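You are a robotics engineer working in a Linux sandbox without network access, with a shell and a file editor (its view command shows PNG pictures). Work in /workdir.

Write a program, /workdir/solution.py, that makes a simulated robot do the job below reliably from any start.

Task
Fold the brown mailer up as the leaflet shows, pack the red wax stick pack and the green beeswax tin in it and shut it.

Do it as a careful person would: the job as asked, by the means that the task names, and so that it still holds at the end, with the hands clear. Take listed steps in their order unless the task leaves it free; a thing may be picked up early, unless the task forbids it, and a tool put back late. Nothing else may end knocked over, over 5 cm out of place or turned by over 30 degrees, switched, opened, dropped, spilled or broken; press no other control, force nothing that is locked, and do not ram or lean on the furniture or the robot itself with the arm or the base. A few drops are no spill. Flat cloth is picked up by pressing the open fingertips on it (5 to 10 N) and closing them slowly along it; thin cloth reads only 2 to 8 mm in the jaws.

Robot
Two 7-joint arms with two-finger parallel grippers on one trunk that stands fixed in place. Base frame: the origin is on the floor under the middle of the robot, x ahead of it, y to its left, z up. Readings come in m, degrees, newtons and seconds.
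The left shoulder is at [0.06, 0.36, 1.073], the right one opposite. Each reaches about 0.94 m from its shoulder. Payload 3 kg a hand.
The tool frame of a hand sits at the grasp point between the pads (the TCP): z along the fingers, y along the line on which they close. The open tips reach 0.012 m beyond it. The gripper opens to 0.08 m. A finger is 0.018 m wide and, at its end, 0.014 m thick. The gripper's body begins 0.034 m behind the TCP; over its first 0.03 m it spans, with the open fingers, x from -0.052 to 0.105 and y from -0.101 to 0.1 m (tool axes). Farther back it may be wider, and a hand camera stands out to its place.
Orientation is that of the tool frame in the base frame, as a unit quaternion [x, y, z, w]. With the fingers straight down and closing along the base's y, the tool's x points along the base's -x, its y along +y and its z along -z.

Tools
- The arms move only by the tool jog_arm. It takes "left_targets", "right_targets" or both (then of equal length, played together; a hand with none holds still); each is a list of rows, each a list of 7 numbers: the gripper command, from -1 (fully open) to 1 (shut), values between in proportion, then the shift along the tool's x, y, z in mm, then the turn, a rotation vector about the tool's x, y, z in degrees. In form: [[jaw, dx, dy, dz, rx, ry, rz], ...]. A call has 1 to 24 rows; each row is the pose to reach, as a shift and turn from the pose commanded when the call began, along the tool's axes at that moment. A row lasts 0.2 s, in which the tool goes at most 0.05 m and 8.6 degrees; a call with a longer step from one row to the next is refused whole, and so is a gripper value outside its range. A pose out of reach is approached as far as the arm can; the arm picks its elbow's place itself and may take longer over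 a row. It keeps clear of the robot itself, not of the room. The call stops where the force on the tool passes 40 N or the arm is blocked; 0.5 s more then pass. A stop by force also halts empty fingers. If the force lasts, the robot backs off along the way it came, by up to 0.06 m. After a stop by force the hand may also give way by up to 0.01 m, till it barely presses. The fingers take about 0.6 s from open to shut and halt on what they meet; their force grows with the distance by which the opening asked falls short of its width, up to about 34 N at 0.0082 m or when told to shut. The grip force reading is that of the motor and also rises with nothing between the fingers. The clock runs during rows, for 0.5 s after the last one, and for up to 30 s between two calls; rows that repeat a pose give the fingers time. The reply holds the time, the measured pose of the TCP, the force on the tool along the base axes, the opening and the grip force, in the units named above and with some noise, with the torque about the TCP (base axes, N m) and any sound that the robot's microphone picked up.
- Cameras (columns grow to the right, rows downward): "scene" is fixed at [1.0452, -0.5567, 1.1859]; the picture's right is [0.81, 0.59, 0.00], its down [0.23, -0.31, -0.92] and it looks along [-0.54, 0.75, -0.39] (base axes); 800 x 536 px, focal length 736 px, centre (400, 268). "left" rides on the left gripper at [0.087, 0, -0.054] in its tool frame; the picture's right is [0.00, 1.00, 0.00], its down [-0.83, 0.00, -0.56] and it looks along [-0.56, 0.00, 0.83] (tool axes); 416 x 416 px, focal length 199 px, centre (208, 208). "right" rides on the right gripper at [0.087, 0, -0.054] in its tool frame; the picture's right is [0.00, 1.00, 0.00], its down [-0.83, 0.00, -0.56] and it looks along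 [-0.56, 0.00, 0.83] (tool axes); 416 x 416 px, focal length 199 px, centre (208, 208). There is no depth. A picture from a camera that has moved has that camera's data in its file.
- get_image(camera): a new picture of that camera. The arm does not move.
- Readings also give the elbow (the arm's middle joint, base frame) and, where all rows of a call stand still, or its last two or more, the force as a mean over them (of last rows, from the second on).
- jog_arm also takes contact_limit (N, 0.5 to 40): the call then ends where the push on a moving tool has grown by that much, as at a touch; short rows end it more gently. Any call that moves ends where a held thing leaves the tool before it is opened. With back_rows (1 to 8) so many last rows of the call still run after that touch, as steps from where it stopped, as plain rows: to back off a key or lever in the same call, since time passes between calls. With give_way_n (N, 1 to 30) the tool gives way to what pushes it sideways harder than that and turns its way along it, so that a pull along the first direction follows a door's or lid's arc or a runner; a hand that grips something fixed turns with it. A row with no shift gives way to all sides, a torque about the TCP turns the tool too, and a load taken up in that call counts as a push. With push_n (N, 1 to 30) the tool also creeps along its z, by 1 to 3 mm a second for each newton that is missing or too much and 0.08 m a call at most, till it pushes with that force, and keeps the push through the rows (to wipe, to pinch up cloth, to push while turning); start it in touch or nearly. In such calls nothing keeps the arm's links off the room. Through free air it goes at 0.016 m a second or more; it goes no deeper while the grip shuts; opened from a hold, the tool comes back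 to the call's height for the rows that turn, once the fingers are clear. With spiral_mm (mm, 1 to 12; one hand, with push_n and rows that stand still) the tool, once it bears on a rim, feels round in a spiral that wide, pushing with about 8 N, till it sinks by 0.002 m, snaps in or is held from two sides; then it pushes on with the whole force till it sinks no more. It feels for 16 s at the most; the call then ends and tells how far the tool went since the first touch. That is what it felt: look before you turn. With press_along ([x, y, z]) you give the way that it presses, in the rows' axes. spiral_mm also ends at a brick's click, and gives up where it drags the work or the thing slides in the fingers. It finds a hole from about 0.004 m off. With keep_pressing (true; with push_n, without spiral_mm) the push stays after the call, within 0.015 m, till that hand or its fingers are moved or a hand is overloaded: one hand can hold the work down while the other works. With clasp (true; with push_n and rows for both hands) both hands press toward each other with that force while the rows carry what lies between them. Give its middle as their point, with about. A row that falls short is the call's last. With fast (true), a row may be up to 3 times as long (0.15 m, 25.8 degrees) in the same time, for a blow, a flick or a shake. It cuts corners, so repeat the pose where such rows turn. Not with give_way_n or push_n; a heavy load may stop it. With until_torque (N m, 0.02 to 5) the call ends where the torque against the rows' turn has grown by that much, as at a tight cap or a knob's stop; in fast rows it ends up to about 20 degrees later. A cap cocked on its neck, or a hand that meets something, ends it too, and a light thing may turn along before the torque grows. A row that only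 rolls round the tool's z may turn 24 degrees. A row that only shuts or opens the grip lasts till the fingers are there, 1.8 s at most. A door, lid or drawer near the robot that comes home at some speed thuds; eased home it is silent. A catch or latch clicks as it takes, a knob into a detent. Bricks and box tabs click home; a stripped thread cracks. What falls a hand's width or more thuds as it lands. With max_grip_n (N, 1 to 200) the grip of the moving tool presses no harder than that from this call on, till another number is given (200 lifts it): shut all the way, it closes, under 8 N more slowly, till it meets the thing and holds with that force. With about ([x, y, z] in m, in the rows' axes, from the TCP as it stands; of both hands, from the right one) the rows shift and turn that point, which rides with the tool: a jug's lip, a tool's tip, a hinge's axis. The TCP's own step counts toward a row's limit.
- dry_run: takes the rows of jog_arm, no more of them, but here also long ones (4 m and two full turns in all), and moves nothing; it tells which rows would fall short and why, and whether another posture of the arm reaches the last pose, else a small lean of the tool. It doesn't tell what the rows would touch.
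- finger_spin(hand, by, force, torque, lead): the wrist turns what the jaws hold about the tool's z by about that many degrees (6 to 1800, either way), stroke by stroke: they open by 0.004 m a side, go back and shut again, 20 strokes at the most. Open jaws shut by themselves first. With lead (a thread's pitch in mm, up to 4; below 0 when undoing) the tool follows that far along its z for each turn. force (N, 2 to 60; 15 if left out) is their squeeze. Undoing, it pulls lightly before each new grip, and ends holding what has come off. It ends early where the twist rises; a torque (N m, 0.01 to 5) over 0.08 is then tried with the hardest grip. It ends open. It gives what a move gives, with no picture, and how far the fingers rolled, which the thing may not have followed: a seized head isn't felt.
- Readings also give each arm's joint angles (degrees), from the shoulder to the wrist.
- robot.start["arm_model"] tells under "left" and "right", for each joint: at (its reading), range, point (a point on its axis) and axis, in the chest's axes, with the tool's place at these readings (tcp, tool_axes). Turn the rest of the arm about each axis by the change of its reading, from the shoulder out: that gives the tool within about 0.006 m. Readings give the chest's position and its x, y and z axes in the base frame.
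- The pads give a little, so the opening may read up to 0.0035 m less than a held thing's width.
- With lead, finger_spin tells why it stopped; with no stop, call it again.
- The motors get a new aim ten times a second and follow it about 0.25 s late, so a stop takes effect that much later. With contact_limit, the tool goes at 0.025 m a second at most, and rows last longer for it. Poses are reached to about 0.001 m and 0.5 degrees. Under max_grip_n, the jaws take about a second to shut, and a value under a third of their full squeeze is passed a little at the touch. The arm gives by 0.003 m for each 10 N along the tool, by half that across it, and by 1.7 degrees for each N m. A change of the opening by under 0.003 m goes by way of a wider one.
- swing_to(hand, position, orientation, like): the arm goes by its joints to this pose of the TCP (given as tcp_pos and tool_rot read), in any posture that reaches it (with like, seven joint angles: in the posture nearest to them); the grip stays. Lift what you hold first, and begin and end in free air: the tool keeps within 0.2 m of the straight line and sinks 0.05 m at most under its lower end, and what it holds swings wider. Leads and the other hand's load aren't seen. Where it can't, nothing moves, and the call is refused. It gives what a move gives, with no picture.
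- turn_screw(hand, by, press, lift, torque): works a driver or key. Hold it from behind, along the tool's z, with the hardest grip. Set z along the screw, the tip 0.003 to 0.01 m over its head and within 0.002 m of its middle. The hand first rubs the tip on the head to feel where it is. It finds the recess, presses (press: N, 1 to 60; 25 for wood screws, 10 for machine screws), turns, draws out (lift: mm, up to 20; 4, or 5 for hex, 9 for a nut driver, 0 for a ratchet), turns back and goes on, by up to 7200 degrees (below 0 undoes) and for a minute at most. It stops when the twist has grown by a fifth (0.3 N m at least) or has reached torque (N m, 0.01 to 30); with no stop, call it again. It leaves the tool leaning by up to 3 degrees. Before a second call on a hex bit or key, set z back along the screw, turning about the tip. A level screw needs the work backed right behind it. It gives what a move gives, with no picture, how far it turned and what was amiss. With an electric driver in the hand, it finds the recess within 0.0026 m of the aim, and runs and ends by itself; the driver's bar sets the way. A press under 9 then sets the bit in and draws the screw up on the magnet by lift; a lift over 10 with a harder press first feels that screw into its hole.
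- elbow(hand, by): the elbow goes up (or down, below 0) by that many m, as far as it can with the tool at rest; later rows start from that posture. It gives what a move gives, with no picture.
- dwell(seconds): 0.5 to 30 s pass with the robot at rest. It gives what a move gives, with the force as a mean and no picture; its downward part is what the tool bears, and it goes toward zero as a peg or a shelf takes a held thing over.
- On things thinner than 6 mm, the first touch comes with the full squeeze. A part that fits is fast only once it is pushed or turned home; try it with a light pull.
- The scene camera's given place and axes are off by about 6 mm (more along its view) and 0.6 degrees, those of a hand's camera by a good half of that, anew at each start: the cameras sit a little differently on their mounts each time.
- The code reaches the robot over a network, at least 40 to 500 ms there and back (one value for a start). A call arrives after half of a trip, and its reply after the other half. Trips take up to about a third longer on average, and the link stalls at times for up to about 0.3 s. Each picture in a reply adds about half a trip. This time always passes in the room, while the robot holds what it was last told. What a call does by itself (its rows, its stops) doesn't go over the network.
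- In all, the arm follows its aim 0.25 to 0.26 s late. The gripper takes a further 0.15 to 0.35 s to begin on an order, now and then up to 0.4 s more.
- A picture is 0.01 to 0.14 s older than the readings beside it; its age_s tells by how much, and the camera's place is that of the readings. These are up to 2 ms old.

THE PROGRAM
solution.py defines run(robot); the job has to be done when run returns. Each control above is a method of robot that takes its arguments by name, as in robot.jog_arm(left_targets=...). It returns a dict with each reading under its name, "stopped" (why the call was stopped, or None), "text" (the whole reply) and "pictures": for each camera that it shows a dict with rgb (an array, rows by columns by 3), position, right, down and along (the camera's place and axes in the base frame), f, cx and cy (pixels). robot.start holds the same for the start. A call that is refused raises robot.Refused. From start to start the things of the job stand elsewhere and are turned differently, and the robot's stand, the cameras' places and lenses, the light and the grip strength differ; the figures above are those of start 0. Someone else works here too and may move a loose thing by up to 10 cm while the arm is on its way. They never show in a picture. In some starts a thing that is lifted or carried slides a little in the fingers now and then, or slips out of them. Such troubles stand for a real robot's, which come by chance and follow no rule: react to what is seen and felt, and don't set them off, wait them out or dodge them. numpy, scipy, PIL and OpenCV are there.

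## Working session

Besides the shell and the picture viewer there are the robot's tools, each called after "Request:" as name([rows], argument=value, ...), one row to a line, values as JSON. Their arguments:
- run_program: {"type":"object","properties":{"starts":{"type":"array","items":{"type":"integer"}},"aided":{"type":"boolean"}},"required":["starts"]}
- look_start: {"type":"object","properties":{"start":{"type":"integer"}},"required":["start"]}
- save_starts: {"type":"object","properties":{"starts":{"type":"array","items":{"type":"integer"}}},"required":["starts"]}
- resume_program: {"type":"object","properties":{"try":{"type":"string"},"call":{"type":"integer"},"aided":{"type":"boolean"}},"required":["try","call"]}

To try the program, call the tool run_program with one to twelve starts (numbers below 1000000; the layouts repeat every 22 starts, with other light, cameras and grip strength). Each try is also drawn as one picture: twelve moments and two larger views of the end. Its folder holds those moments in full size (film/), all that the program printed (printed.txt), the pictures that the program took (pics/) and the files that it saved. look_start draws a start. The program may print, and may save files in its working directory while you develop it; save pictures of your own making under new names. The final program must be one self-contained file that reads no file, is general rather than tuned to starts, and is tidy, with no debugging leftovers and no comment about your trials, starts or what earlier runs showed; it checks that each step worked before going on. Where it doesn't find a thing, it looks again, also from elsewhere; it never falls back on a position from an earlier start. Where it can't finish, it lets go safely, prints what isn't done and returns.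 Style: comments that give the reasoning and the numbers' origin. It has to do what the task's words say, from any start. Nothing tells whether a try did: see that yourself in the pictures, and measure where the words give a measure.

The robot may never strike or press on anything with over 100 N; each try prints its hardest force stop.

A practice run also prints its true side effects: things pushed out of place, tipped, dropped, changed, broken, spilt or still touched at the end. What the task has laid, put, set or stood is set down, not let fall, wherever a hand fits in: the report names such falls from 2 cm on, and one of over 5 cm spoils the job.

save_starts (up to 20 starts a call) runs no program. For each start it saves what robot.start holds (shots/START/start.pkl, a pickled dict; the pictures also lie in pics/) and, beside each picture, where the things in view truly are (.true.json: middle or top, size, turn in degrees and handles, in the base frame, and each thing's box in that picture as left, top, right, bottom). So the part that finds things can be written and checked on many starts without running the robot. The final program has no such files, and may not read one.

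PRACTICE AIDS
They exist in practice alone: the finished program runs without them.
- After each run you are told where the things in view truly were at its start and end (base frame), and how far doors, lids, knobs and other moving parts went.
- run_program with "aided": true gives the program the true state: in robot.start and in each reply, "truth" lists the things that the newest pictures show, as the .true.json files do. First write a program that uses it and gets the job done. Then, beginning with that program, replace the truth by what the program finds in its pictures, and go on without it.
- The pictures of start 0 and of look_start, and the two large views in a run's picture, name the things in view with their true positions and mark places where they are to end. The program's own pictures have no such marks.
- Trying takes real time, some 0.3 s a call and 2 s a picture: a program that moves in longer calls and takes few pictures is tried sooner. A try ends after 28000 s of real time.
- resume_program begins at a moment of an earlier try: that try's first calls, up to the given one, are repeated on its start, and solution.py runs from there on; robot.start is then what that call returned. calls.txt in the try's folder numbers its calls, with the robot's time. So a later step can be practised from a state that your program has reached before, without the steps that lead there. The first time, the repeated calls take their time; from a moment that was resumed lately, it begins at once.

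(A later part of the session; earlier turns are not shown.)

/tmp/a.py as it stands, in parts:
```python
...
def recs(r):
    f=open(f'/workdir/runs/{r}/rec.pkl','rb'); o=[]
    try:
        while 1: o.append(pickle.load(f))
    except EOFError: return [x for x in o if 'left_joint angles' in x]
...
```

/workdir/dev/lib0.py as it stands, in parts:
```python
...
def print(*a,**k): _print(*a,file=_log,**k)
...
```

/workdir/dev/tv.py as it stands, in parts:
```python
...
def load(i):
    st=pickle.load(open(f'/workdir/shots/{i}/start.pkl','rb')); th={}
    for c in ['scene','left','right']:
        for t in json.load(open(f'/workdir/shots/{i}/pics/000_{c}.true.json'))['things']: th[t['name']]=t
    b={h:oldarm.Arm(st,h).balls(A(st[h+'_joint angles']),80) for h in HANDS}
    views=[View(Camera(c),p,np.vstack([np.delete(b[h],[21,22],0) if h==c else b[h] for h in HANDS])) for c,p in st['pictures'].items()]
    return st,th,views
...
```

```bash
cd /workdir; cat src/f_places.py src/g_track.py; cat dev/main.py
```

```text
from e_steps import *  #DEV


# ---------------------------------------------------------------------------------------------
# Where on the table each stage is done
# ---------------------------------------------------------------------------------------------

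AMPLE = 16  # a margin, as tracks() counts it, beyond which no better way is sought
EITHER_HAND = [(h,) for h in HANDS]
OWN_SIDE = [('left', -1), ('right', 1)]
ANY_SIDE = OWN_SIDE + [(h, -m) for h, m in OWN_SIDE]


def upright_lid(B):
    return [(B @ T((0, 55, 81)), A([128, 6, 81])), (B @ T((0, 57, 190)), A([72, 8, 26]))]


class Fold:
    """A step with the ways in which it can be done, the angles it should leave, and the least that will do."""

    def __init__(self, name, step, ways, leaves, least):
        self.name, self.step, self.ways, self.leaves, self.least = name, step, ways, leaves, least
        self.zones = {}  # for each way what the hands sweep and where they press down, in the mailer's frame
        self.way = None  # the best one at the place chosen

    def near(self, B):
        """The blocks that the arms' links have to keep off, with the mailer at B."""
        return upright_lid(B) if self.step in (crease_front, fold_ear, roll_side, fold_wing) else []

    def zone(self, g, way):
        if way not in self.zones:
            ghost = Ghost(g, self.step, np.eye(4), *way)
            self.zones[way] = ghost.swept(), A(ghost.pressed)
        return self.zones[way]


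class Stage:
    """Folds that are made at one place.

    easy: the pose (x, y, yaw) at which the arms reach them best, as they do at its mirror image.
    scale: how far from it the reach gets poor."""

    def __init__(self, easy, scale, folds):
        self.easy, self.scale, self.folds = A(easy), A(scale), folds
        self.shape, self.place = {}, None

    def strain(self, x, y, yaw):
        return min(np.linalg.norm((A(p) - self.easy) / self.scale) for p in ((x, y, yaw), (x, -y, -180 - yaw)))


def make_stages():
    """The leaflet's order: front and back wall, ears, side walls, and after the goods wings and lid."""
    stages = [
        Stage((530, -20, -48), (110, 140, 28), [
            Fold('the front wall', start_front, EITHER_HAND, {'front': 73}, {'front': 60})]),
        Stage((490, -20, -50), (90, 130, 14), [
            Fold('the back wall', start_back, EITHER_HAND, {'tilt': 36, 'back': 0}, {}),
            Fold('the back wall', raise_back, [(h, m, cam) for cam in (1, -1) for h, m in ANY_SIDE], {'tilt': 0, 'back': 64}, {'back': 48}),
            Fold('the back wall', crease_back, ANY_SIDE, {'back': 87}, {'back': 76})]),
        Stage((590, -30, -84), (80, 140, 20), [
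            Fold('the front wall', crease_front, OWN_SIDE[::-1], {'front': 87}, {'front': 78}),
            *(Fold(f'the {h} {wall} ear', fold_ear, [(h, m, end)], {('ear', m, end): 90, wall: 82}, {('ear', m, end): 65})
              for h, m in OWN_SIDE[::-1] for end, wall in ((1, 'back'), (-1, 'front'))),
            Fold('the front and back wall', square_walls, OWN_SIDE, {'front': 87, 'back': 87}, {'front': 78, 'back': 80}),
            *(Fold(f'the {h} side wall', roll_side, [(h, m, h == 'right')], {(part, m): 90 for part in ('outer', 'top', 'inner')},
                   {('outer', m): 80, ('top', m): 70}) for h, m in OWN_SIDE)]),
        Stage((560, -30, -86), (90, 140, 20), [
            *(Fold(f'the {h} wing', fold_wing, [(h, m)], {('wing', m): 100}, {('wing', m): 80}) for h, m in OWN_SIDE[::-1]),
            Fold('the lid', shut_lid, OWN_SIDE[::-1], {'lid': 90, 'tuck': 90}, {'lid': 84, 'tuck': 75})])]
    for before, stage in zip(stages, stages[1:]):
        stage.shape = before.shape | {k: a for fold in before.folds for k, a in fold.leaves.items()}
    return stages


def inside_table(g, points):
    """How far inside the table's edge the outermost point lies."""
    return (TABLE_HALF - np.abs(apply(inv(g.table), points)[..., :2])).min()


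def outline_balls(shape, radius=0):
    """Small spheres along the edges of the mailer with these angles, in its own frame."""
    box = Mailer('')
    box.state.update(shape)
    points = np.vstack([apply(inv(box.pose) @ F, np.c_[p, np.zeros(len(p))])
                        for F, outline, _ in box.slabs().values() for p in [np.vstack([rim(outline, 25)[0], outline])]])
    return np.c_[points, np.full(len(points), radius)]


def clear_ways(g, fold, B):
    """The ways that keep 8 mm off the leaflet and the furniture and press 25 mm inside the table's edge."""
    return [way for way in fold.ways for swept, pressed in [fold.zone(g, way)]
            if inside_table(g, apply(B, pressed)) > 25 and block_gap(g.fixed, carried(B, swept)) > 8]


def rate(g, stage, B, beat=-100):
    """The least margin of a stage's folds at B, each made in its best way, and those ways."""
    least, chosen = 99, []
    for fold in stage.folds:
        best = -99, fold.ways[0]
        for way in clear_ways(g, fold, B):
            best = max(best, (margin_of(g, fold.near(B), fold.step, B, *way), way), key=lambda b: b[0])
            if best[0] >= AMPLE:
                break
        least = min(least, best[0])
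        chosen.append(best[1])
        g.rated.append(round(best[0]))  #DEV
        if least <= beat:
            break
    return least, chosen


def find_place(g, stage, here):
    """Choose the stage's place: here if that will do, else the most easily reached one that is clear."""
    outline, base = outline_balls(stage.shape), grid((-88, 88), (-51, 51))
    g.rated = []  #DEV
    (best, ways), place, tried = rate(g, stage, here), here, []
    g.note('   here', np.round([*here[:2, 3], yaw_of(here)]), g.rated)  #DEV
    spots = itertools.product(range(380, 760, 15), range(-240, 241, 15), range(-170, -9, 5))
    for spot in sorted(spots, key=lambda p: stage.strain(*p) + abs(p[2] - yaw_of(here)) / 90):
        if best >= 13 or len(tried) == (6 if best > 8 else 14) or stage.strain(*spot) > 3:
            break
        B = on_table(*spot)
        if any(np.linalg.norm((A(spot) - p) / (45, 45, 9)) < 1 for p in tried) or inside_table(g, apply(B, base)) < 15:
            continue
        if block_gap(g.fixed, carried(B, outline)) < 15 or not all(clear_ways(g, fold, B) for fold in stage.folds):
            continue
        tried.append(spot)
        g.rated = []  #DEV
        margin, its_ways = rate(g, stage, B, best)
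        g.note('   spot', spot, round(stage.strain(*spot), 1), g.rated)  #DEV
        if margin > best:
            best, place, ways = margin, B, its_ways
    stage.place = place
    for fold, way in zip(stage.folds, ways):
        fold.way = way
    return best


def fence(leaflet, table):
    """Blocks round the leaflet's board and stand, and round what may stand beside and behind the table."""
    return [(leaflet @ T(R=rot_x(LEAFLET_SLOPE)) @ T((0, 154, -3)), A([212, 156, 4])),
            (leaflet @ T((0, 62, 0)), A([212, 62, 8])),
            (leaflet @ T((0, 90, 100)), A([212, 35, 100])),
            (table @ T((TABLE_HALF[0] + 235, 240, 0)), A([200, 300, 115])),
            (table @ T((0, TABLE_HALF[1] + 90, 0)), A([900, 100, 900]))]
from f_places import *  #DEV


def observe(g, thing, expect=None):
    raise NotImplementedError


def locate_all(g, views):
    if g.table is None:
        g.box.put_at(search(views, 'brown', *pattern_of(g.box, 6, 24), range(-180, 180, 5), 6)[1])
    fit(g.box, views, dict(x=30, y=30, yaw=10), (30, 20, 14, 9, 6, 4, 4), calibrate=True)
    leaflet = find_leaflet(views)[1]
    g.table = find_table(views, leaflet, [g.box])[1]
    g.fixed = fence(leaflet, g.table)
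    g.leaflet = leaflet  #DEV
import sys,os,pickle,builtins,time,traceback; sys.path.insert(0,'/workdir/src')
import g_track,h_job
from h_job import *
np.set_printoptions(precision=1,suppress=True,linewidth=200)
_log=open('log.txt','w',buffering=1)
def log(*a): builtins.print(*a,file=_log)
NAMES={'front':'front wall','back':'back wall','lid':'lid','tuck':'tuck flap'}
for m,n in((-1,'left'),(1,'right')):
    NAMES.update({('ear',m,-1):n+' front ear',('ear',m,1):n+' back ear',('wing',m):n+' lid wing',('outer',m):n+' outer wall',('top',m):n+' wall top',('inner',m):n+' inner wall'})
SHORT={k:{'front':'F','back':'B','lid':'lid','tuck':'T'}.get(k) or ''.join(w[0] for w in n.split()) for k,n in NAMES.items()}
TN={'brown':'brown mailer','red':'red wax stick pack','green':'green beeswax tin'}
def true_state(things,colour):
    t=things.get(TN[colour])
    if not t: return {}
    M=on_table(*A(t['centre'][:2])*1000,t['yaw'])
    if colour!='brown': return dict(x=M[0,3],y=M[1,3],yaw=t['yaw'],z=t['centre'][2]*1000-TABLE-t['size'][2]*500,tilt=t['tilt'])
    M=M@T((0,-51.5*(1-cd(t['tilt']))-1.5*sd(t['tilt']),0))
    s=dict(x=M[0,3],y=M[1,3],yaw=t['yaw'],tilt=t['tilt'])
    s.update({k:things['brown mailer '+n]['now'] for k,n in NAMES.items() if 'brown mailer '+n in things})
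    if 'back' in s: s['back']-=s['tilt']
    return s
class DRig(Rig):
    def __init__(s,robot):
        s.n=0; s.things={}; s.B=np.eye(4); s.recs=[]; s.pics={}; s.t0=time.time(); s.strict=True
        model=robot.start if 'arm_model' in robot.start else pickle.load(open('/workdir/dev/model.pkl','rb'))
        for k in ('arm_model','chest position','chest axes'): robot.start.setdefault(k,model[k])
        s.know(robot.start); super().__init__(robot); s.open={h:s.width(h) for h in HANDS}
    def note(s,*a): log(*a)
    def know(s,rep):
        for t in rep.get('truth') or []: s.things[t['name']]=dict(t,t=rep.get('t'))
    def take(s,rep):
        s.n+=1; s.know(rep)
        for c in rep.get('pictures') or {}: s.pics[c]=s.n
        heard=[l for l in rep['text'].split('\n') if 'heard' in l]
        if heard: log(f'  [{s.n}]',*heard)
        if rep.get('stopped'): log(f'  [{s.n}] STOP',rep['stopped'].replace('the force on the tool passed its limit','limit').replace('(the readings are from after the stop); the commanded pose is now the measured one','')[:110])
        return super().take(rep)
    def begin(s,step,M,margin,way):
        s.B=M; s.step=step.__name__; log(f'[{s.n}] == {step.__name__} m{margin:.0f}',[a for a in way if isinstance(a,(str,int,tuple))],A([*M[:2,3],yaw_of(M)]).round(),f'real {time.time()-s.t0:.0f}')
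    def st(s,tag='',*_):
        o=[f"{h[0]}({','.join(f'{v:.1f}' if abs(v)<9.9 else f'{v:.0f}' for v in (inv(s.B)@s.pose(h))[:3,3])}|{','.join(f'{v:.0f}' for v in s.B[:3,:3].T@s.force(h)+0.0)})" for h in HANDS if max(gap(s.pose(h),REST[h]))>9]
        t=true_state(s.things,'brown'); a=''
        if t:
            fresh=lambda k: s.things.get('brown mailer '+NAMES[k],{}).get('t')==s.last['t']
            D=inv(s.B)@on_table(t['x'],t['y'],t['yaw']); a=' '.join(f"{SHORT[k]}={t[k]:.0f}" for k in NAMES if k in t and abs(t[k]-s.__dict__.setdefault('shown',{}).get(k,0))>1.4 and not s.shown.__setitem__(k,t[k]))
            a+=f" box({D[0,3]:.0f},{D[1,3]:.0f},{yaw_of(D):.0f})"+(f" t{t['tilt']}" if t['tilt'] else '')
        log(f"[{s.n}] {s.last['t']:.0f}s {tag}",*o,a)
    def record(s,tag,**more):
        s.recs.append(dict(tag=tag,n=s.n,step=getattr(s,'step',''),pics=dict(s.pics),balls={h:s.balls(h) for h in HANDS},hands={h:s.pose(h) for h in HANDS},things=pickle.loads(pickle.dumps(s.things)),t=s.last['t'],belief={t.colour:dict(t.state) for t in(s.box,*s.goods)},held=s.held and s.held.colour,**more))
        pickle.dump(s.recs,open('recs.pkl','wb'))
    def checkpoint(s,n):
        log(f'[{s.n}] CHECKPOINT {n}')
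        pickle.dump(dict(n=n,table=s.table,fixed=s.fixed,leaflet=s.leaflet,states=[t.state for t in(s.box,*s.goods)],cams=s.cameras,places=[(st.place,[f.way for f in st.folds]) for st in s.stages],cmd=s.cmd,open=s.open),open(f'cp{n}.pkl','wb'))
    def restore(s,path):
        c=pickle.load(open(path,'rb')); s.table,s.fixed,s.leaflet,s.cameras=c['table'],c['fixed'],c['leaflet'],c['cams']; s.open=c['open']
        for t,x in zip((s.box,*s.goods),c['states']): t.state=x
        for st,(p,ways) in zip(s.stages,c['places']):
            st.place=p
            for f,w in zip(st.folds,ways): f.way=w if w in f.ways else f.ways[0]
        return c['n']
    def not_done(s,fold):
        log('NOT DONE',fold.name)
        if s.strict: raise Stop('not done')
def use_truth(g,thing):
    t=true_state(g.things,thing.colour)
    if thing.colour!='brown':
        t.pop('tilt',0); z=t.pop('z',0)
        if t and thing.colour=='green': t['yaw']=thing['yaw']
        elif t: t['yaw']=thing['yaw']+wrap(t['yaw']-thing['yaw'],180)
    thing.state.update(t)
def aided():
    def observe(g,thing,expect=None):
        for c in g.cameras: g.view(c)
        g.record('observe',what=thing.colour,expect=expect)
        if expect: thing.state.update({k:a for k,a in expect.items() if a is not None})
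        use_truth(g,thing)
    real=g_track.locate_all
    def locate_all(g,views):
        real(g,views); t=true_state(g.things,'brown'); log('blank error',A([g.box[k]-t[k] for k in('x','y','yaw')]))
        for t in(g.box,*g.goods): use_truth(g,t)
    def slid(g,good,h):
        t=true_state(g.things,good.colour); p=apply(inv(g.pose(h)),(t['x'],t['y'],TABLE+t['z'])); log('   in hand',p,t['tilt']); return 0
    h_job.observe,h_job.locate_all,h_job.slid=observe,locate_all,slid
def main(robot,resume=None,last=99,truth=True,strict=True):
    if truth: aided()
    g=DRig(robot); g.stages=make_stages(); g.strict=strict
    try:
        first=g.restore(resume) if resume else 0
        if resume: h_job.observe(g,g.box)
        else: g.pics=dict.fromkeys(g.cameras,0); g.record('start'); survey(g)
        do_job(g,first,last); h_job.observe(g,g.box); g.st('END')
    except (Stop,Amiss,robot.Refused) as e: log('GAVE UP',repr(e)[:300]); h_job.observe(g,g.box); g.st('END')
    except Exception: log(traceback.format_exc()); raise
    log(f'real {time.time()-g.t0:.0f} cpu {time.process_time():.0f}')
```

```bash
cd /workdir; cat src/h_job.py; cat dev/fake.py; cat dev/F; cat dev/M; cat solution.py
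```

```text
from g_track import *  #DEV


# ---------------------------------------------------------------------------------------------
# The job
# ---------------------------------------------------------------------------------------------

class Moved(Amiss):
    """The thing is no longer where the step was planned for."""


def perform(g, thing, step, ways, avoid=(), near=(), arrived=None):
    """Do a step on a thing in the first of its ways that is ample, else in the best; gives that way.

    The step gets the thing's pose, which is corrected by a last look once the hands are there."""
    M = thing.pose
    blocks = [b for t in avoid for b in t.blocks()]

    def look_again():
        observe(g, thing)
        if (gap(M, thing.pose) > A([15, 6])).any():
            raise Moved(f'{thing.name} has moved')
        M[:] = thing.pose
        if arrived:
            arrived()

    def options():
        poor = []
        for way in ways:
            if len(poor) == 16:
                break
            ghost = Ghost(g, step, M, *way)
            if block_gap(g.fixed + blocks, ghost.swept()) > 0:
                found = plans(g, ghost, [*blocks, *near])
                option = found[0][0], [joints for margin, joints in found if margin > min(found[0][0] - 5, 8)], way
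                if option[0] >= AMPLE:
                    yield option
                elif option[0] > -3:
                    poor.append(option)
        yield from sorted(poor, key=lambda o: -o[0])

    for margin, g.postures, way in options():
        g.begin(step, M, margin, way)  #DEV
        g.arrived = look_again
        try:
            step(g, M, *way)
            return way
        except Blocked:
            continue
        finally:
            g.arrived = None
    raise Blocked(f'{thing.name} is out of reach')


def go(g, ways):
    """Take the hands to the first set of poses that is within reach and clear."""
    for poses in ways:
        ghost = Ghost(g, lambda ghost: ghost.enter(poses))
        g.postures = [joints for margin, joints in plans(g, ghost) if margin > 8]
        if g.postures and block_gap(g.fixed, ghost.swept()) > 25:
            try:
                g.enter(poses)
                return True
            except Blocked:
                continue
    return False


def retreat(g):
    """Let go of the card and draw both hands back and up out of whatever they touch."""
    for h in HANDS:
        g.cmd[h] = g.cmd[h] if max(gap(g.cmd[h], g.pose(h))) < 20 else g.pose(h)
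    low = [h for h in HANDS if g.pose(h)[2, 3] < TABLE + 235]
    for h in sorted(low, key=lambda h: np.linalg.norm(g.force(h))):
        try:
            F = g.force(h)
            g.nudge(h, F / 2.5 + F / max(np.linalg.norm(F), 2) * 4, step=3)
            if g.held is None and g.open[h] < 35 and g.width(h) > 2:
                g.move({h: g.cmd[h]}, opening=70, hold=3, max_grip_n=200)
            g.nudge(h, -25 * g.cmd[h][:3, 2], step=6)
            g.nudge(h, (0, 0, max(20, TABLE + 150 - g.cmd[h][2, 3])), step=20)
        except Amiss:
            continue


def stations(g, azimuth):
    """Pairs of poses from which both hand cameras see the table, turned outward by about azimuth."""
    centre = apply(g.box.pose, (0, 60, 0)) * (1, .5, 1)
    for back, turn in itertools.product((0, 60, 120, 180), (0, -15, 15)):
        way = {h: A([-cd(azimuth + turn), s * sd(azimuth + turn), 0]) for h, s in zip(HANDS, (1, -1))}
        yield {h: T(centre + (-back, 190 * np.sign(d[1]), 250) + (70 * d[0], 0, 0), axes(DOWN, d)) for h, d in way.items()}


def survey(g):
    """Find everything. Seen from hands that are turned differently, the flat blank also calibrates the cameras."""
    views = [g.view(name, picture) for name, picture in g.robot.start['pictures'].items()]
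    locate_all(g, views)
    for azimuth in (65, 135):
        if go(g, stations(g, azimuth)):
            views += [g.view(name) for name in g.cameras]
            g.record('survey')  #DEV
    locate_all(g, views)


def moves_to(g, shape, place):
    """The step that moves a mailer of this shape, and its ways."""
    if shape.get('front', 0) < 40:
        turns = sorted(itertools.product((270, 180, 0, 90), repeat=2), key=lambda t: (t[0] != 270) + (t[1] != 270))
        best = 1 if wrap(yaw_of(place) - g.box['yaw']) < 0 else -1  # these corners turn it by the flaps' long edges
        return slide_blank, [(place, h, t, sense) for t in turns for sense in (best, -best) for h in HANDS]
    if shape.get(('outer', -1), 0) < 80:
        return drag_by_front, [(place, h, m, shape['front']) for h in HANDS[::-1] for m in (1, -1)]
    return drag_by_side, [(place, h, m) for h, m in ANY_SIDE if shape.get(('outer', m), 0) >= 80]


def differs(a, b):
    return (gap(a, b) > A([14, 4])).any()


def ground_needed(g, stage, here, shape):
    """Spheres round all that passes low over the table while the mailer is brought to a stage and folded there."""
    outline = outline_balls(shape, 6)
    balls = [carried(lerp(here, stage.place, t), outline) for t in np.linspace(0, 1, 12)]
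    if differs(here, stage.place):
        step, ways = moves_to(g, shape, stage.place)
        balls.append(Ghost(g, step, here, *ways[0]).swept())
    if stage is not g.stages[-1]:  # by then the goods are packed
        balls += [carried(stage.place, fold.zone(g, fold.way)[0]) for fold in stage.folds]
    balls = np.vstack(balls)
    return balls[balls[:, 2] - balls[:, 3] < TABLE + 26]


def turns_for(good):
    """The turns about a good at which a hand can grip it."""
    return (0, 180) if good.colour == 'red' else range(0, 360, 45)


def reaches(h, p, lean=0):
    """Whether a hand gets to a place on the table: 775 from its shoulder if it points down, less a margin."""
    return np.linalg.norm(p[..., :2] - (60, 360 if h == 'left' else -360), axis=-1) < 755 + 200 * sd(lean)


def grips(good, *places, leans=(0, 32)):
    """The hands, turns and leans with which a good may be gripped at all of these places."""
    for lean, h in itertools.product(leans, HANDS if places[-1][1, 3] > 0 else HANDS[::-1]):
        for turn in turns_for(good):
            outward_by = [(M[:3, :3] @ (cd(turn), sd(turn), 0))[:2] @ unit(M[:2, 3] - (60, 360 if h == 'left' else -360)) for M in places]
            if all(reaches(h, M[:3, 3], lean * k) for M, k in zip(places, outward_by)) and (not lean or min(outward_by) > 0):
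                yield h, turn, lean


def rim_of(good):
    points = np.vstack([rim(good.outline, 25)[0], good.outline])
    return np.c_[points, np.zeros(len(points))]


def gaps_to(balls, more=None):
    """A function that tells how far points on the table are from the spheres, seen from above, or from more."""
    plan = np.ones((600, 600), np.uint8)  # 3 mm cells, from x = -300 and y = -900 on
    for x, y, _, r in balls:
        cv2.circle(plan, (round(y / 3) + 300, round(x / 3) + 100), round(r / 3), 0, -1)
    field = 3 * np.minimum(cv2.distanceTransform(plan, cv2.DIST_L2, 5), 600)
    return lambda p: np.minimum(map_coordinates(field, (p[..., 0] / 3 + 100, p[..., 1] / 3 + 300), order=1, mode='nearest'),
                                more(p) if more else np.inf)


def box_blocks(g, B):
    """Blocks round the mailer as it is folded now, if it stood at B."""
    return [(B @ inv(g.box.pose) @ F, half) for F, half in g.box.blocks()]


def can_fetch(g, good, M, blocks, leans=(0,)):
    """Whether a hand gets at a good that lies at M among these blocks."""
    ghosts = (Ghost(g, grip, M, good, h, turn, 8, lean) for h, turn, lean in grips(good, M, leans=leans))
    return any(block_gap(g.fixed + blocks, ghost.swept()) > 3 and plans(g, ghost, blocks)[0][0] > 8 for ghost in ghosts)


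def open_box(B):
    return upright_lid(B) + [(B @ T((0, 0, 32)), A([90, 53, 32]))]


def ways_aside(g, good, mate, needed, later, choosy):
    """Ways to carry a good to places off the ground needed now, those that stay free longest first."""
    yaws = good['yaw'] + np.arange(-90, 90, 15) if good.colour == 'red' else good['yaw'] + A([0, 45, -45])
    spots = apply(g.table, grid(*(np.arange(-h, h, 8) for h in TABLE_HALF)).reshape(-1, 3))
    spots = spots[np.any([reaches(h, spots, 0 if choosy else 20) & reaches(h, good.pose[:3, 3], 32) for h in HANDS], 0)]
    rims = spots[:, None, None] + A([rim_of(good) @ rot_z(yaw).T for yaw in yaws])
    edge = (TABLE_HALF - np.abs(apply(inv(g.table), rims)[..., :2])).min((2, 3))
    beside = gaps_to(np.c_[apply(mate.pose, rim_of(mate)), np.full(len(rim_of(mate)), 15)])
    now, then, apart = (gaps(rims).min(2) for gaps in (needed, later, beside))
    behind = A([block_gap(g.fixed, A([*p, 45])) for p in up(np.eye(4), 40)[:3, 3] + spots])[:, None]
    merit = np.minimum(now, 20) + 4 * np.minimum(then, 12) + np.minimum(apart, 25) + 1.5 * np.minimum(edge, 30) \
        + np.minimum(behind, 40) / 2 - np.linalg.norm(spots - good.pose[:3, 3], axis=1)[:, None] / 15 - np.abs(yaws - good['yaw']) / 20
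    merit[(now < 8) | (apart < 3) | (edge < 12) | (behind < 5)] = -np.inf
    for _ in range(25 if merit.size else 0):
        i, j = np.unravel_index(merit.argmax(), merit.shape)
        if merit[i, j] == -np.inf:
            break
        g.aside = f'   aside {good.colour} now {now[i, j]:.0f} then {then[i, j]:.0f} apart {apart[i, j]:.0f} edge {edge[i, j]:.0f}'  #DEV
        merit[np.ix_(np.linalg.norm(spots - spots[i], axis=1) < 30, np.abs(yaws - yaws[j]) < 25)] = -np.inf
        there = on_table(*spots[i, :2], yaws[j])
        if choosy and not can_fetch(g, good, there, open_box(g.stages[-1].place)):
            continue
        path = np.c_[np.linspace(good.pose[:3, 3], spots[i], 20), np.full(20, np.linalg.norm(good.outline, axis=1).max())]
        height = 12 if block_gap(mate.blocks(), path) > 3 else 26
        if g.box['front'] > 10 and block_gap(g.box.blocks()[1:], path + (0, 0, 60, 0)) < 5:
            height = 75
        for way in grips(good, good.pose, there):
            yield there, good, *way, height


def move_box(g, place):
    perform(g, g.box, *moves_to(g, g.box.shape, place), [t for t in g.goods if t['z'] == 0])
    g.box.put_at(place)
    observe(g, g.box)


def on_ground(gaps, good):
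    return good['z'] == 0 and gaps(apply(good.pose, rim_of(good))).min() < 4


def make_way_for(g, good):
    """Draw the mailer off a good that lies too near it to be gripped."""
    here, outline = g.box.pose, outline_balls(g.box.shape)
    for far, way, turn in itertools.product((40, 80, 120, 160), range(0, 360, 30), (0, 20, -20)):
        B = T((far * cd(way), far * sd(way), 0)) @ here @ T(R=rot_z(turn))
        if inside_table(g, apply(B, grid((-88, 88), (-51, 51)))) < 15 or block_gap(g.fixed, carried(B, outline)) < 15:
            continue
        path = np.vstack([carried(lerp(here, B, t), outline) for t in np.linspace(.2, 1, 5)])
        if not any(on_ground(gaps_to(path[path[:, 2] < TABLE + 26]), t) for t in g.goods) and can_fetch(g, good, good.pose, box_blocks(g, B), (0, 32)):
            try:
                return move_box(g, B)
            except Blocked:
                continue
    raise Blocked(f'{good.name} is out of reach')


def put_aside(g, good, needed, later):
    mate, = (t for t in g.goods if t is not good)
    if not can_fetch(g, good, good.pose, g.box.blocks(), (0, 32)):
        return make_way_for(g, good)
    if not can_fetch(g, good, good.pose, g.box.blocks() + mate.blocks(), (0, 32)):
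        good, mate = mate, good
        needed = gaps_to(np.c_[mate.pose[None, :3, 3], 90], needed)
    for choosy in (True, False):
        try:
            good.put_at(perform(g, good, set_aside, ways_aside(g, good, mate, needed, later, choosy), (mate, g.box))[0])
            g.note(g.aside)  #DEV
            return observe(g, good)
        except Blocked:
            if not choosy:
                raise


def recover(g, trouble):
    print('Trouble:', trouble)
    g.note('TROUBLE', trouble)  #DEV
    if not isinstance(trouble, (Moved, Blocked)):
        retreat(g)
    elif isinstance(trouble, Blocked):
        go(g, [REST])


def prepare(g, stage):
    """Bring the mailer to the stage's place, with the goods out of the way."""
    coming = g.stages[g.stages.index(stage):]
    here = g.box.pose
    for s in coming:
        if s.place is None:
            find_place(g, s, here)
        here = s.place
    for attempt in range(9):
        needed = gaps_to(ground_needed(g, stage, g.box.pose, g.box.shape))
        in_way = [t for t in g.goods if on_ground(needed, t)]
        if stage is g.stages[-1] and not in_way:
            in_way = [t for t in g.goods if t['z'] == 0 and not can_fetch(g, t, t.pose, open_box(stage.place))]
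        try:
            if in_way:
                later = [ground_needed(g, b, a.place, b.shape) for a, b in zip(coming, coming[1:])]
                put_aside(g, in_way[attempt % len(in_way)], needed, gaps_to(np.vstack([np.empty((0, 4)), *later]), needed))
            elif differs(g.box.pose, stage.place) and g.box['tilt'] < 10:
                move_box(g, stage.place)
            else:
                return
        except Amiss as trouble:
            recover(g, trouble)
            for thing in (g.box, *in_way):
                observe(g, thing)
    raise Stop('there is no room to work on the mailer')


def make_fold(g, stage, fold):
    for _ in range(5):
        ways = sorted(fold.ways, key=lambda way: way != fold.way)
        try:
            perform(g, g.box, fold.step, ways, [t for t in g.goods if t['z'] == 0], fold.near(g.box.pose))
            observe(g, g.box, fold.leaves)
        except Amiss as trouble:
            recover(g, trouble)
            observe(g, g.box, dict.fromkeys(fold.leaves))
            if isinstance(trouble, (Moved, Blocked)):
                stage.place = None
                prepare(g, stage)
                continue
        g.st('after', fold.name)  #DEV
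        if all(g.box[k] >= a for k, a in fold.least.items()) and g.box['tilt'] + g.box['back'] >= .6 * fold.leaves.get('tilt', -1):
            return
        g.not_done(fold)  #DEV
    raise Stop(f'{fold.name} would not fold')


def is_packed(g, good):
    x, y, _ = apply(inv(g.box.pose), good.pose[:3, 3])
    return abs(x) < 60 and abs(y) < 28


def pack(g, good):
    mate, = (t for t in g.goods if t is not good)
    for _ in range(5):
        try:
            if g.held is None:
                observe(g, good)
                if is_packed(g, good):
                    good.state['z'] = CARD
                    return
                hands = sorted(HANDS, key=lambda h: (h == 'left') != (good['y'] > -60))
                hands = [h for h in hands if margin_of(g, upright_lid(g.box.pose), lay_in, g.box.pose, good, h, -1, [0]) > 5]
                _, hand, _ = perform(g, good, pick_up, [(good, h, t) for h in hands for t in turns_for(good)], (mate, g.box))
            shift = [0]
            perform(g, g.box, lay_in, [(good, hand, -1, shift)], near=upright_lid(g.box.pose), arrived=lambda: shift.__setitem__(0, slid(g, good, hand)))
        except Amiss as trouble:
            recover(g, trouble)
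            if g.held is None:
                observe(g, good)
                if not is_packed(g, good):
                    prepare(g, g.stages[-1])
    raise Stop(f'{good.name} could not be packed')


def do_job(g, first=0, last=99):
    n = 0  #DEV
    for stage in g.stages:
        for fold in stage.folds:
            n += 1  #DEV
            if not first < n <= last: continue  #DEV
            g.checkpoint(n - 1)  #DEV
            if fold is stage.folds[0]:
                prepare(g, stage)
                if stage is g.stages[-1]:
                    for good in g.goods:
                        pack(g, good)
            make_fold(g, stage, fold)
    go(g, [REST])
"""Kinematic stand-in for the job's planning, offline."""
import sys,os; os.chdir('/tmp'); sys.path.insert(0,'/workdir/dev')
import main,h_job,e_steps
from main import *
import tp
class F(DRig):
    def pose(s,h): return s.cmd[h] if hasattr(s,'cmd') else super().pose(h)
    def joints(s,h): return s.q[h]
    def width(s,h): return s.held.width-1 if s.held else s.open[h] if hasattr(s,'open') else 80
    def force(s,h): return A([0,0,3.])
    def jog(s,rows,**k):
        for h,ps in rows.items():
            for M in ps:
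                s.q[h],e=s.arms[h].inverse(s.q[h],M)
                if e>4: s.short=max(s.short,e)
            s.cmd[h]=ps[-1]
    def press(s,*a,**k): pass
    def dwell(s,t): pass
    def st(s,*a): pass
    def record(s,*a,**k): pass
    def checkpoint(s,n): pass
    def take(s,r): return r
    def note(s,*a):
        if verbose or 'TROUBLE' in a[0]: print(*a)
        if 'aside' in a[0]: s.out.append(a[0].split()[1][0]+'('+','.join(a[0].split()[3::2])+')')
        if 'routes' in a[0] and any(r[1]<10 for r in a[1]): s.out.append('!'+str(min(r[1] for r in a[1])))
    def begin(s,step,M,margin,way):
        s.drawn.append((step.__name__,[(t.colour,list(t.slabs().values())) for t in (s.box,*s.goods)]))
        s.out.append(''.join(w[:2] for w in step.__name__.split('_'))+f'{margin:.0f}'+('*' if step.__name__[:2] in('dr','sl') else ''))
        if verbose: print('==',step.__name__,round(margin),[a for a in way if isinstance(a,(str,int,tuple))])
verbose=sys.argv[1]=='v'
e_steps.latch=lambda *a:0
def observe(g,thing,expect=None):
    if expect: thing.state.update({k:a for k,a in expect.items() if a is not None})
    if thing is not g.box and g.out and g.out[-1].startswith('lain') and thing is g.lastheld: thing.put_at(g.box.pose@T((-34 if thing.colour=='red' else 21,0,0)))
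    if g.held: g.lastheld=g.held
h_job.observe=observe; h_job.slid=lambda *a:0
for i in map(int,sys.argv[2:]):
    o=tp.setup(i); r=o.robot; r.Refused=KeyError; g=F(r); g.q={h:o.joints(h) for h in HANDS}; g.table,g.fixed,g.box,g.goods=o.table,o.fixed,o.box,o.goods; g.out=[]; g.drawn=[]; g.short=0; g.stages=make_stages(); g.lastheld=None
    def swing(hand,position,like,orientation): g.q[hand]=A(like); g.cmd[hand]=g.arms[hand].forward(A(like))[0]
    r.swing_to=lambda **k: swing(**k) or {'stopped':None}; t=time.time()
    try: g.out+=[str(int(go(g,stations(g,a)))) for a in(65,135)]; do_job(g)
    except (Stop,Amiss) as e: g.out.append(repr(e)); g.drawn.append(('end',[(t.colour,list(t.slabs().values())) for t in (g.box,*g.goods)])); g.out.append(str([A([*s.place[:2,3],yaw_of(s.place)]).round().tolist() for s in g.stages if s.place is not None]))
    print(i,*g.out,f'short {g.short:.0f} {time.time()-t:.0f}s',flush=True)
    im=np.full((270,280,3),255,np.uint8); px=lambda p:np.round((apply(inv(g.table),p)[:,:2]*(1,-1)+(420,380))/3).astype(np.int32)
    cv2.polylines(im,[px(apply(g.table,[(a*305,b*285,0) for a,b in((1,1),(1,-1),(-1,-1),(-1,1))]))],1,(0,0,0)); cv2.polylines(im,[px(apply(tp.tables[i][0],[(-210,0,0),(210,0,0),(210,120,0),(-210,120,0)]))],1,(0,0,0))
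    for k,(n,ts) in enumerate(g.drawn):
        for c,slabs in ts:
            col={'red':(0,0,255),'green':(0,160,0)}.get(c) or ((190,190,190) if k==0 else {'start_back':(255,120,0),'crease_front':(0,140,220),'fold_wing':(200,0,200),'end':(0,0,0)}.get(n))
            for F_,o_,_ in slabs if col else []: cv2.polylines(im,[px(apply(F_,np.c_[o_,np.zeros(len(o_))]))],1,col)
    for sy in(360,-360): cv2.circle(im,tuple(px(A([[60,sy,0]]))[0].tolist()),755//3,(200,200,0))
    cv2.putText(im,str(i),(2,16),0,.6,(0,0,0),2); cv2.imwrite(f'/tmp/plan{i}.png',im)
#!/bin/bash
cd /workdir/dev; export OMP_NUM_THREADS=1 OPENBLAS_NUM_THREADS=1
echo $@ | tr ' ' '\n' | timeout 570 xargs -P2 -I{} sh -c 'python3 fake.py q {} 2>&1 | grep -v "^Trouble" | uniq | tail -4' | sed -E 's/ piup2. lain2.//g; s/ [a-z]+(2[0-9]|[3-5][0-9])\b//g; s/ 1 1//; s/short 0//' | cut -c1-300
#!/usr/bin/env python3
# M run cols scale names... : mosaic of a run's pictures into pics/v.png ; name may be n (index among pics, negative ok)
import sys,glob,cv2,numpy as np
run=sorted(glob.glob(f'/workdir/runs/{sys.argv[1]}*'))[-1]; cols=int(sys.argv[2]); sc=float(sys.argv[3]); fs=sorted(glob.glob(run+'/pics/*.png')); ims=[]
for n in sys.argv[4:]:
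    crop=None
    if ':' in n: n,c=n.split(':'); crop=list(map(int,c.split(',')))
    f=fs[int(n)] if n.startswith('-') else (glob.glob(f'{run}/pics/{n}*.png')+glob.glob(f'{run}/film/{n[1:]}*.png'))[0]
    im=cv2.imread(f)
    if crop: im=im[crop[1]:crop[3],crop[0]:crop[2]]
    im=cv2.resize(im,None,fx=sc,fy=sc,interpolation=cv2.INTER_CUBIC if sc>1 else cv2.INTER_AREA); cv2.putText(im,f.split('/')[-1][:-4],(4,16),0,.55,(0,255,255),2); ims.append(im)
h=max(i.shape[0] for i in ims); w=max(i.shape[1] for i in ims); ims=[np.pad(i,((0,h-i.shape[0]),(0,w-i.shape[1]),(0,0))) for i in ims]
while len(ims)%cols: ims.append(ims[0]*0)
cv2.imwrite('/workdir/pics/v.png',np.vstack([np.hstack(ims[i:i+cols]) for i in range(0,len(ims),cols)]))
import sys, os
os.environ['OMP_NUM_THREADS']=os.environ['OPENBLAS_NUM_THREADS']='1'
sys.path.insert(0,'/workdir/dev')
import main
def run(robot):
    main.main(robot, strict=False)
```

```bash
cd /workdir; ls runs | tr '\n' ' ' | tail -c 900; echo; ls runs/077_start7; ls runs/077_start7/pics | head -20; ls runs/077_start7/pics | wc -l; head -30 runs/077_start7/calls.txt | cut -c1-150; cat runs/077_start7/pics/$(ls runs/077_start7/pics | grep json | sed -n 8p) | head -40; cat dev/tp.py dev/tv.py dev/t7.py
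```

```text
016_start0 017_start16 018_start16 019_start16 020_start16 021_start16 022_start16 023_start16 024_start16 025_start16 026_start16 027_start16 028_start16 029_start16 030_start16 031_start16 032_start16 033_start16 034_start16 035_start16 036_start16 037_start16 038_start16 039_start16 040_start16 041_start16 042_start16 043_start16 044_start16 045_start16 046_start16 047_start16 048_start16 049_start16 050_start16 051_start16 052_start16 053_start16 054_start16 055_start16 056_start16 057_start16 058_start16 059_start16 060_start16 061_start16 062_start16 063_start16 064_start16 065_start16 066_start16 067_start16 068_start16 069_start16 070_start16 071_start16 072_start16 073_start1 073_start17 073_start21 073_start9 074_start0 074_start16 074_start7 075_start7 076_start7 077_start0 077_start10 077_start11 077_start13 077_start14 077_start15 077_start2 077_start3 077_start4 077_start7 
calls.txt
cp0.pkl
cp1.pkl
cp10.pkl
cp11.pkl
cp12.pkl
cp13.pkl
cp14.pkl
cp2.pkl
cp3.pkl
cp4.pkl
cp5.pkl
cp6.pkl
cp7.pkl
cp8.pkl
cp9.pkl
film
film.png
log.txt
pics
printed.txt
recs.pkl
solution.py
000_left.json
000_left.png
000_right.json
000_right.png
000_scene.json
000_scene.png
008_scene.json
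008_scene.png
009_left.json
009_left.png
010_right.json
010_right.png
014_scene.json
014_scene.png
015_left.json
015_left.png
016_right.json
016_right.png
022_scene.json
022_scene.png
312
1 6.8 s swing_to
2 9.1 s swing_to
3 10.3 s jog_arm
4 12.4 s swing_to
5 14.6 s swing_to
6 14.8 s get_image
7 15.3 s get_image
8 15.8 s get_image
9 18.9 s swing_to
10 21.6 s swing_to
11 21.9 s get_image
12 22.3 s get_image
13 22.8 s get_image
14 54.7 s swing_to
15 58.7 s swing_to
16 59.9 s jog_arm
17 60.2 s get_image
18 60.7 s get_image
19 61.1 s get_image
20 62.9 s jog_arm
21 65.4 s jog_arm
22 68.0 s jog_arm
23 69.8 s jog_arm
24 71.4 s jog_arm
25 73.2 s jog_arm
26 74.1 s jog_arm
27 75.6 s jog_arm
28 76.6 s jog_arm
29 78.2 s jog_arm
30 80.8 s jog_arm
{"position": [0.7235, 0.2313, 1.0556], "right": [0.7079, -0.7063, 0.0031], "down": [-0.5841, -0.5829, 0.5649], "along": [-0.3972, -0.4018, -0.8252], "f": 198.8, "cx": 208.0, "cy": 208.0, "age_s": 0.039}import sys,pickle,json,time; sys.path.insert(0,'/workdir/src')
from f_places import *
np.set_printoptions(precision=0,suppress=True,linewidth=180)
tables=pickle.load(open('/workdir/dev/tables.pkl','rb'))
class R: pass
def setup(i):
    r=R(); r.start=pickle.load(open(f'/workdir/shots/{i}/start.pkl','rb')); th={}
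    for c in ['scene','left','right']:
        for t in json.load(open(f'/workdir/shots/{i}/pics/000_{c}.true.json'))['things']: th[t['name']]=t
    g=Rig(r); L,g.table=tables[i]; g.fixed=fence(L,g.table); g.lines=[]; g.note=lambda *a: g.lines.append(' '.join(map(str,a)).strip())
    for t,n in zip((g.box,*g.goods),('brown mailer','red wax stick pack','green beeswax tin')): t.put_at(on_table(*A(th[n]['centre'][:2])*1000,th[n]['yaw']))
    return g
if __name__=='__main__':
  for i in map(int,sys.argv[2:]):
    g=setup(i); here=g.box.pose; o=f'{i:2d}'; t=time.time()
    for st in make_stages():
        g.lines=[]; b=find_place(g,st,here); same=st.place is here; here=st.place
        o+=f" | {b:.0f} {'=' if same else A([*here[:2,3],yaw_of(here)])} n{len(g.lines)-1}"
        if sys.argv[1]=='v': print(*g.lines,sep='; ')
    print(' '.join(o.split()),f'{time.time()-t:.0f}s',flush=True)
import sys,pickle,json,time; sys.path.insert(0,'/workdir/src')
from c_sight import *
import arm as oldarm
np.set_printoptions(precision=1,suppress=True,linewidth=180)
def load(i):
    st=pickle.load(open(f'/workdir/shots/{i}/start.pkl','rb')); th={}
    for c in ['scene','left','right']:
        for t in json.load(open(f'/workdir/shots/{i}/pics/000_{c}.true.json'))['things']: th[t['name']]=t
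    b={h:oldarm.Arm(st,h).balls(A(st[h+'_joint angles']),80) for h in HANDS}
    views=[View(Camera(c),p,np.vstack([np.delete(b[h],[21,22],0) if h==c else b[h] for h in HANDS])) for c,p in st['pictures'].items()]
    return st,th,views
def tp(t): return A([t['centre'][0]*1000,t['centre'][1]*1000,t['yaw']])
def st3(m): return A([m['x'],m['y'],m['yaw']])
def overlay(v,pic,things):
    im=np.ascontiguousarray(pic['rgb'][...,::-1])
    for m in things:
        _,_,uv,n=contour(v,list(m.slabs().values()),8); miss=colour_step(v,m.colour,uv,n,4)
        for p,e in zip(uv,miss): cv2.circle(im,tuple(np.round(p*8).astype(int)),8,(0,255,0) if abs(e)<1.5 else (0,0,255),-1,shift=3)
    return im
if __name__=='__main__':
  for i in range(22):
    st,th,views=load(i); m=Mailer('m'); t=time.time()
    s=search(m,views,3,range(-180,180,5),6); e0=st3(m)-tp(th['brown mailer'])
    fit(m,views,dict(x=30,y=30,yaw=10),(20,12)); q=fit(m,views,dict(x=30,y=30,yaw=10),calibrate=True); e=st3(m)-tp(th['brown mailer']); o=f'{i:2d} {s:.2f} {e0} {q[0]:.2f} {q[1]} {e}'
    for g,n in zip(make_goods(),('red wax stick pack','green beeswax tin')):
        s=search(g,views,g.height-3,range(0,180,10) if g.colour=='red' else [0],3); q=fit(g,views,dict(x=20,y=20,**({'yaw':15} if g.colour=='red' else {})),(8,6,4,4)); e=st3(g)-tp(th[n]); e[2]=wrap(e[2],180)*(g.colour=='red'); o+=f' | {s:.2f} {q[0]:.2f} {q[1]} {e}'
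    print(o,f'{time.time()-t:.1f}s')
from tv import *
ims=[]; keep={}
for i in range(22):
    st,th,views=load(i); l=th.get('mailer leaflet'); t=time.time()
    m=Mailer('m'); m.put_at(search(views,'brown',*pattern_of(m,6,24),range(-180,180,5),6)[1]); fit(m,views,dict(x=30,y=30,yaw=10),(30,20,14,9,6,4,4),calibrate=True)
    s,L=find_leaflet(views); s2,Tb=find_table(views,L,[m]); keep[i]=L,Tb; o=f'{i:2d} {s:.2f}'
    if l: D=inv(on_table(*tp(l)))@L; o+=f' {D[:2,3]} {yaw_of(D):.0f}'
    D=inv(Tb)@L; print(o,f'| {s2:.2f} {Tb[:2,3].round()} {yaw_of(Tb):.0f} leaf {D[:2,3].round()} {yaw_of(D):.0f}',f'{time.time()-t:.0f}s',(st3(m)-tp(th['brown mailer'])).round())
    P=apply(Tb,grid(np.arange(-420,420,3),np.arange(380,-400,-3)).transpose(1,0,2)); st_=[]
    for v in views:
        uv,seen=v.visible(P); im=cv2.remap(st['pictures'][v.camera.name]['rgb'][...,::-1].copy(),uv[...,0].astype('f4'),uv[...,1].astype('f4'),cv2.INTER_LINEAR).astype(float); im[~seen]=np.nan; st_.append(im)
    im=pooled(A(st_)).astype(np.uint8).copy(); px=lambda p:(int((p[0]+420)/3),int((380-p[1])/3))
    cv2.rectangle(im,px((-305,-285)),px((305,285)),(0,0,255)); cv2.line(im,*[px(apply(D,(x,0,0))) for x in (-210,210)],(0,255,0)); cv2.putText(im,str(i),(2,16),0,.6,(0,255,255),2); ims.append(im)
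ims+=[ims[0]*0]*2
cv2.imwrite('/workdir/pics/v.png',np.vstack([np.hstack(ims[i:i+6]) for i in range(0,24,6)]))
pickle.dump(keep,open('tables.pkl','wb'))
```

```bash
cd /workdir; python3 - <<'E'
import pickle,sys
sys.path.insert(0,'src')
r=pickle.load(open('runs/077_start7/recs.pkl','rb'))
for k in r: print(k['tag'],k['n'],k['step'],k['pics'],k.get('what'),k.get('held'),round(k['t']), 'exp' if k.get('expect') else '')
print(r[5]['things'].keys()); print(r[5]['things']['brown mailer']); print(r[5]['things']['red wax stick pack']);print(r[5]['things']['brown mailer front wall'])
E
```

```text
start 0  {'scene': 0, 'left': 0, 'right': 0} None None 0 
survey 8  {'scene': 6, 'left': 7, 'right': 8} None None 15 
survey 13  {'scene': 11, 'left': 12, 'right': 13} None None 22 
observe 19 start_front {'scene': 17, 'left': 18, 'right': 19} brown None 60 
observe 41 start_front {'scene': 39, 'left': 40, 'right': 41} brown None 101 exp
observe 46 set_aside {'scene': 44, 'left': 45, 'right': 46} red None 109 
observe 56 set_aside {'scene': 54, 'left': 55, 'right': 56} red None 122 
observe 60 set_aside {'scene': 58, 'left': 59, 'right': 60} green None 127 
observe 70 set_aside {'scene': 68, 'left': 69, 'right': 70} green None 142 
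observe 75 drag_by_front {'scene': 73, 'left': 74, 'right': 75} brown None 150 
observe 83 drag_by_front {'scene': 81, 'left': 82, 'right': 83} brown None 163 
observe 88 start_back {'scene': 86, 'left': 87, 'right': 88} brown None 172 
observe 110 start_back {'scene': 108, 'left': 109, 'right': 110} brown None 215 exp
observe 116 raise_back {'scene': 114, 'left': 115, 'right': 116} brown None 225 
observe 130 raise_back {'scene': 128, 'left': 129, 'right': 130} brown None 258 exp
observe 135 crease_back {'scene': 133, 'left': 134, 'right': 135} brown None 266 
observe 153 crease_back {'scene': 151, 'left': 152, 'right': 153} brown None 305 exp
observe 161 drag_by_front {'scene': 159, 'left': 160, 'right': 161} brown None 316 
observe 169 drag_by_front {'scene': 167, 'left': 168, 'right': 169} brown None 328 
observe 174 crease_front {'scene': 172, 'left': 173, 'right': 174} brown None 335 
observe 192 crease_front {'scene': 190, 'left': 191, 'right': 192} brown None 372 exp
observe 200 fold_ear {'scene': 198, 'left': 199, 'right': 200} brown None 382 
observe 214 fold_ear {'scene': 212, 'left': 213, 'right': 214} brown None 412 exp
observe 222 fold_ear {'scene': 220, 'left': 221, 'right': 222} brown None 422 
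observe 236 fold_ear {'scene': 234, 'left': 235, 'right': 236} brown None 451 exp
observe 243 fold_ear {'scene': 241, 'left': 242, 'right': 243} brown None 459 
observe 258 fold_ear {'scene': 256, 'left': 257, 'right': 258} brown None 490 exp
observe 264 fold_ear {'scene': 262, 'left': 263, 'right': 264} brown None 502 
observe 278 fold_ear {'scene': 276, 'left': 277, 'right': 278} brown None 532 exp
observe 284 square_walls {'scene': 282, 'left': 283, 'right': 284} brown None 542 
observe 299 square_walls {'scene': 297, 'left': 298, 'right': 299} brown None 571 exp
observe 306 roll_side {'scene': 304, 'left': 305, 'right': 306} brown None 582 
observe 341 roll_side {'scene': 339, 'left': 340, 'right': 341} brown None 649 exp
observe 347 roll_side {'scene': 345, 'left': 346, 'right': 347} brown None 657 
observe 383 roll_side {'scene': 381, 'left': 382, 'right': 383} brown None 724 exp
observe 390 drag_by_side {'scene': 388, 'left': 389, 'right': 390} brown None 733 
observe 398 drag_by_side {'scene': 396, 'left': 397, 'right': 398} brown None 746 
observe 401 drag_by_side {'scene': 399, 'left': 400, 'right': 401} red None 746 
observe 406 pick_up {'scene': 404, 'left': 405, 'right': 406} red None 755 
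observe 416 lay_in {'scene': 414, 'left': 415, 'right': 416} brown red 773 
observe 423 lay_in {'scene': 421, 'left': 422, 'right': 423} red None 783 
observe 426 lay_in {'scene': 424, 'left': 425, 'right': 426} green None 783 
observe 432 pick_up {'scene': 430, 'left': 431, 'right': 432} green None 795 
observe 442 lay_in {'scene': 440, 'left': 441, 'right': 442} brown green 812 
observe 449 lay_in {'scene': 447, 'left': 448, 'right': 449} green None 822 
observe 455 fold_wing {'scene': 453, 'left': 454, 'right': 455} brown None 829 
observe 470 fold_wing {'scene': 468, 'left': 469, 'right': 470} brown None 860 exp
observe 479 fold_wing {'scene': 477, 'left': 478, 'right': 479} brown None 874 
observe 494 fold_wing {'scene': 492, 'left': 493, 'right': 494} brown None 906 exp
observe 502 shut_lid {'scene': 500, 'left': 501, 'right': 502} brown None 922 
observe 533 shut_lid {'scene': 531, 'left': 532, 'right': 533} brown None 982 exp
observe 539 shut_lid {'scene': 537, 'left': 538, 'right': 539} brown None 992 
dict_keys(['brown mailer', 'red wax stick pack', 'brown mailer inside', 'green beeswax tin', 'mailer leaflet', 'brown mailer right wall top', 'brown mailer right inner wall', 'brown mailer right outer wall', 'brown mailer right front ear', 'brown mailer right back ear', 'brown mailer front wall', 'brown mailer left lid wing', 'brown mailer back wall', 'brown mailer right lid wing', 'brown mailer left back ear', 'brown mailer left inner wall', 'brown mailer left wall top', 'brown mailer left outer wall', 'brown mailer lid', 'brown mailer tuck flap', 'brown mailer left front ear'])
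{'name': 'brown mailer', 'centre': [0.564, -0.073, 0.742], 'size': [0.176, 0.103, 0.003], 'yaw': -60.0, 'tilt': 0, 'foot_top_z': [0.74, 0.743], 't': None}
{'name': 'red wax stick pack', 'centre': [0.399, 0.184, 0.748], 'size': [0.09, 0.044, 0.017], 'yaw': -32.0, 'tilt': 0, 'foot_top_z': [0.74, 0.757], 't': None}
{'name': 'brown mailer front wall', 'centre': [0.51, -0.104, 0.77], 'moves': 'turns', 'axis': [-0.5, 0.86, 0.0], 'pivot': [0.519, -0.098, 0.742], 'now': 68.8, 'shut_open': [90.0, 0.0], 't': None}
```

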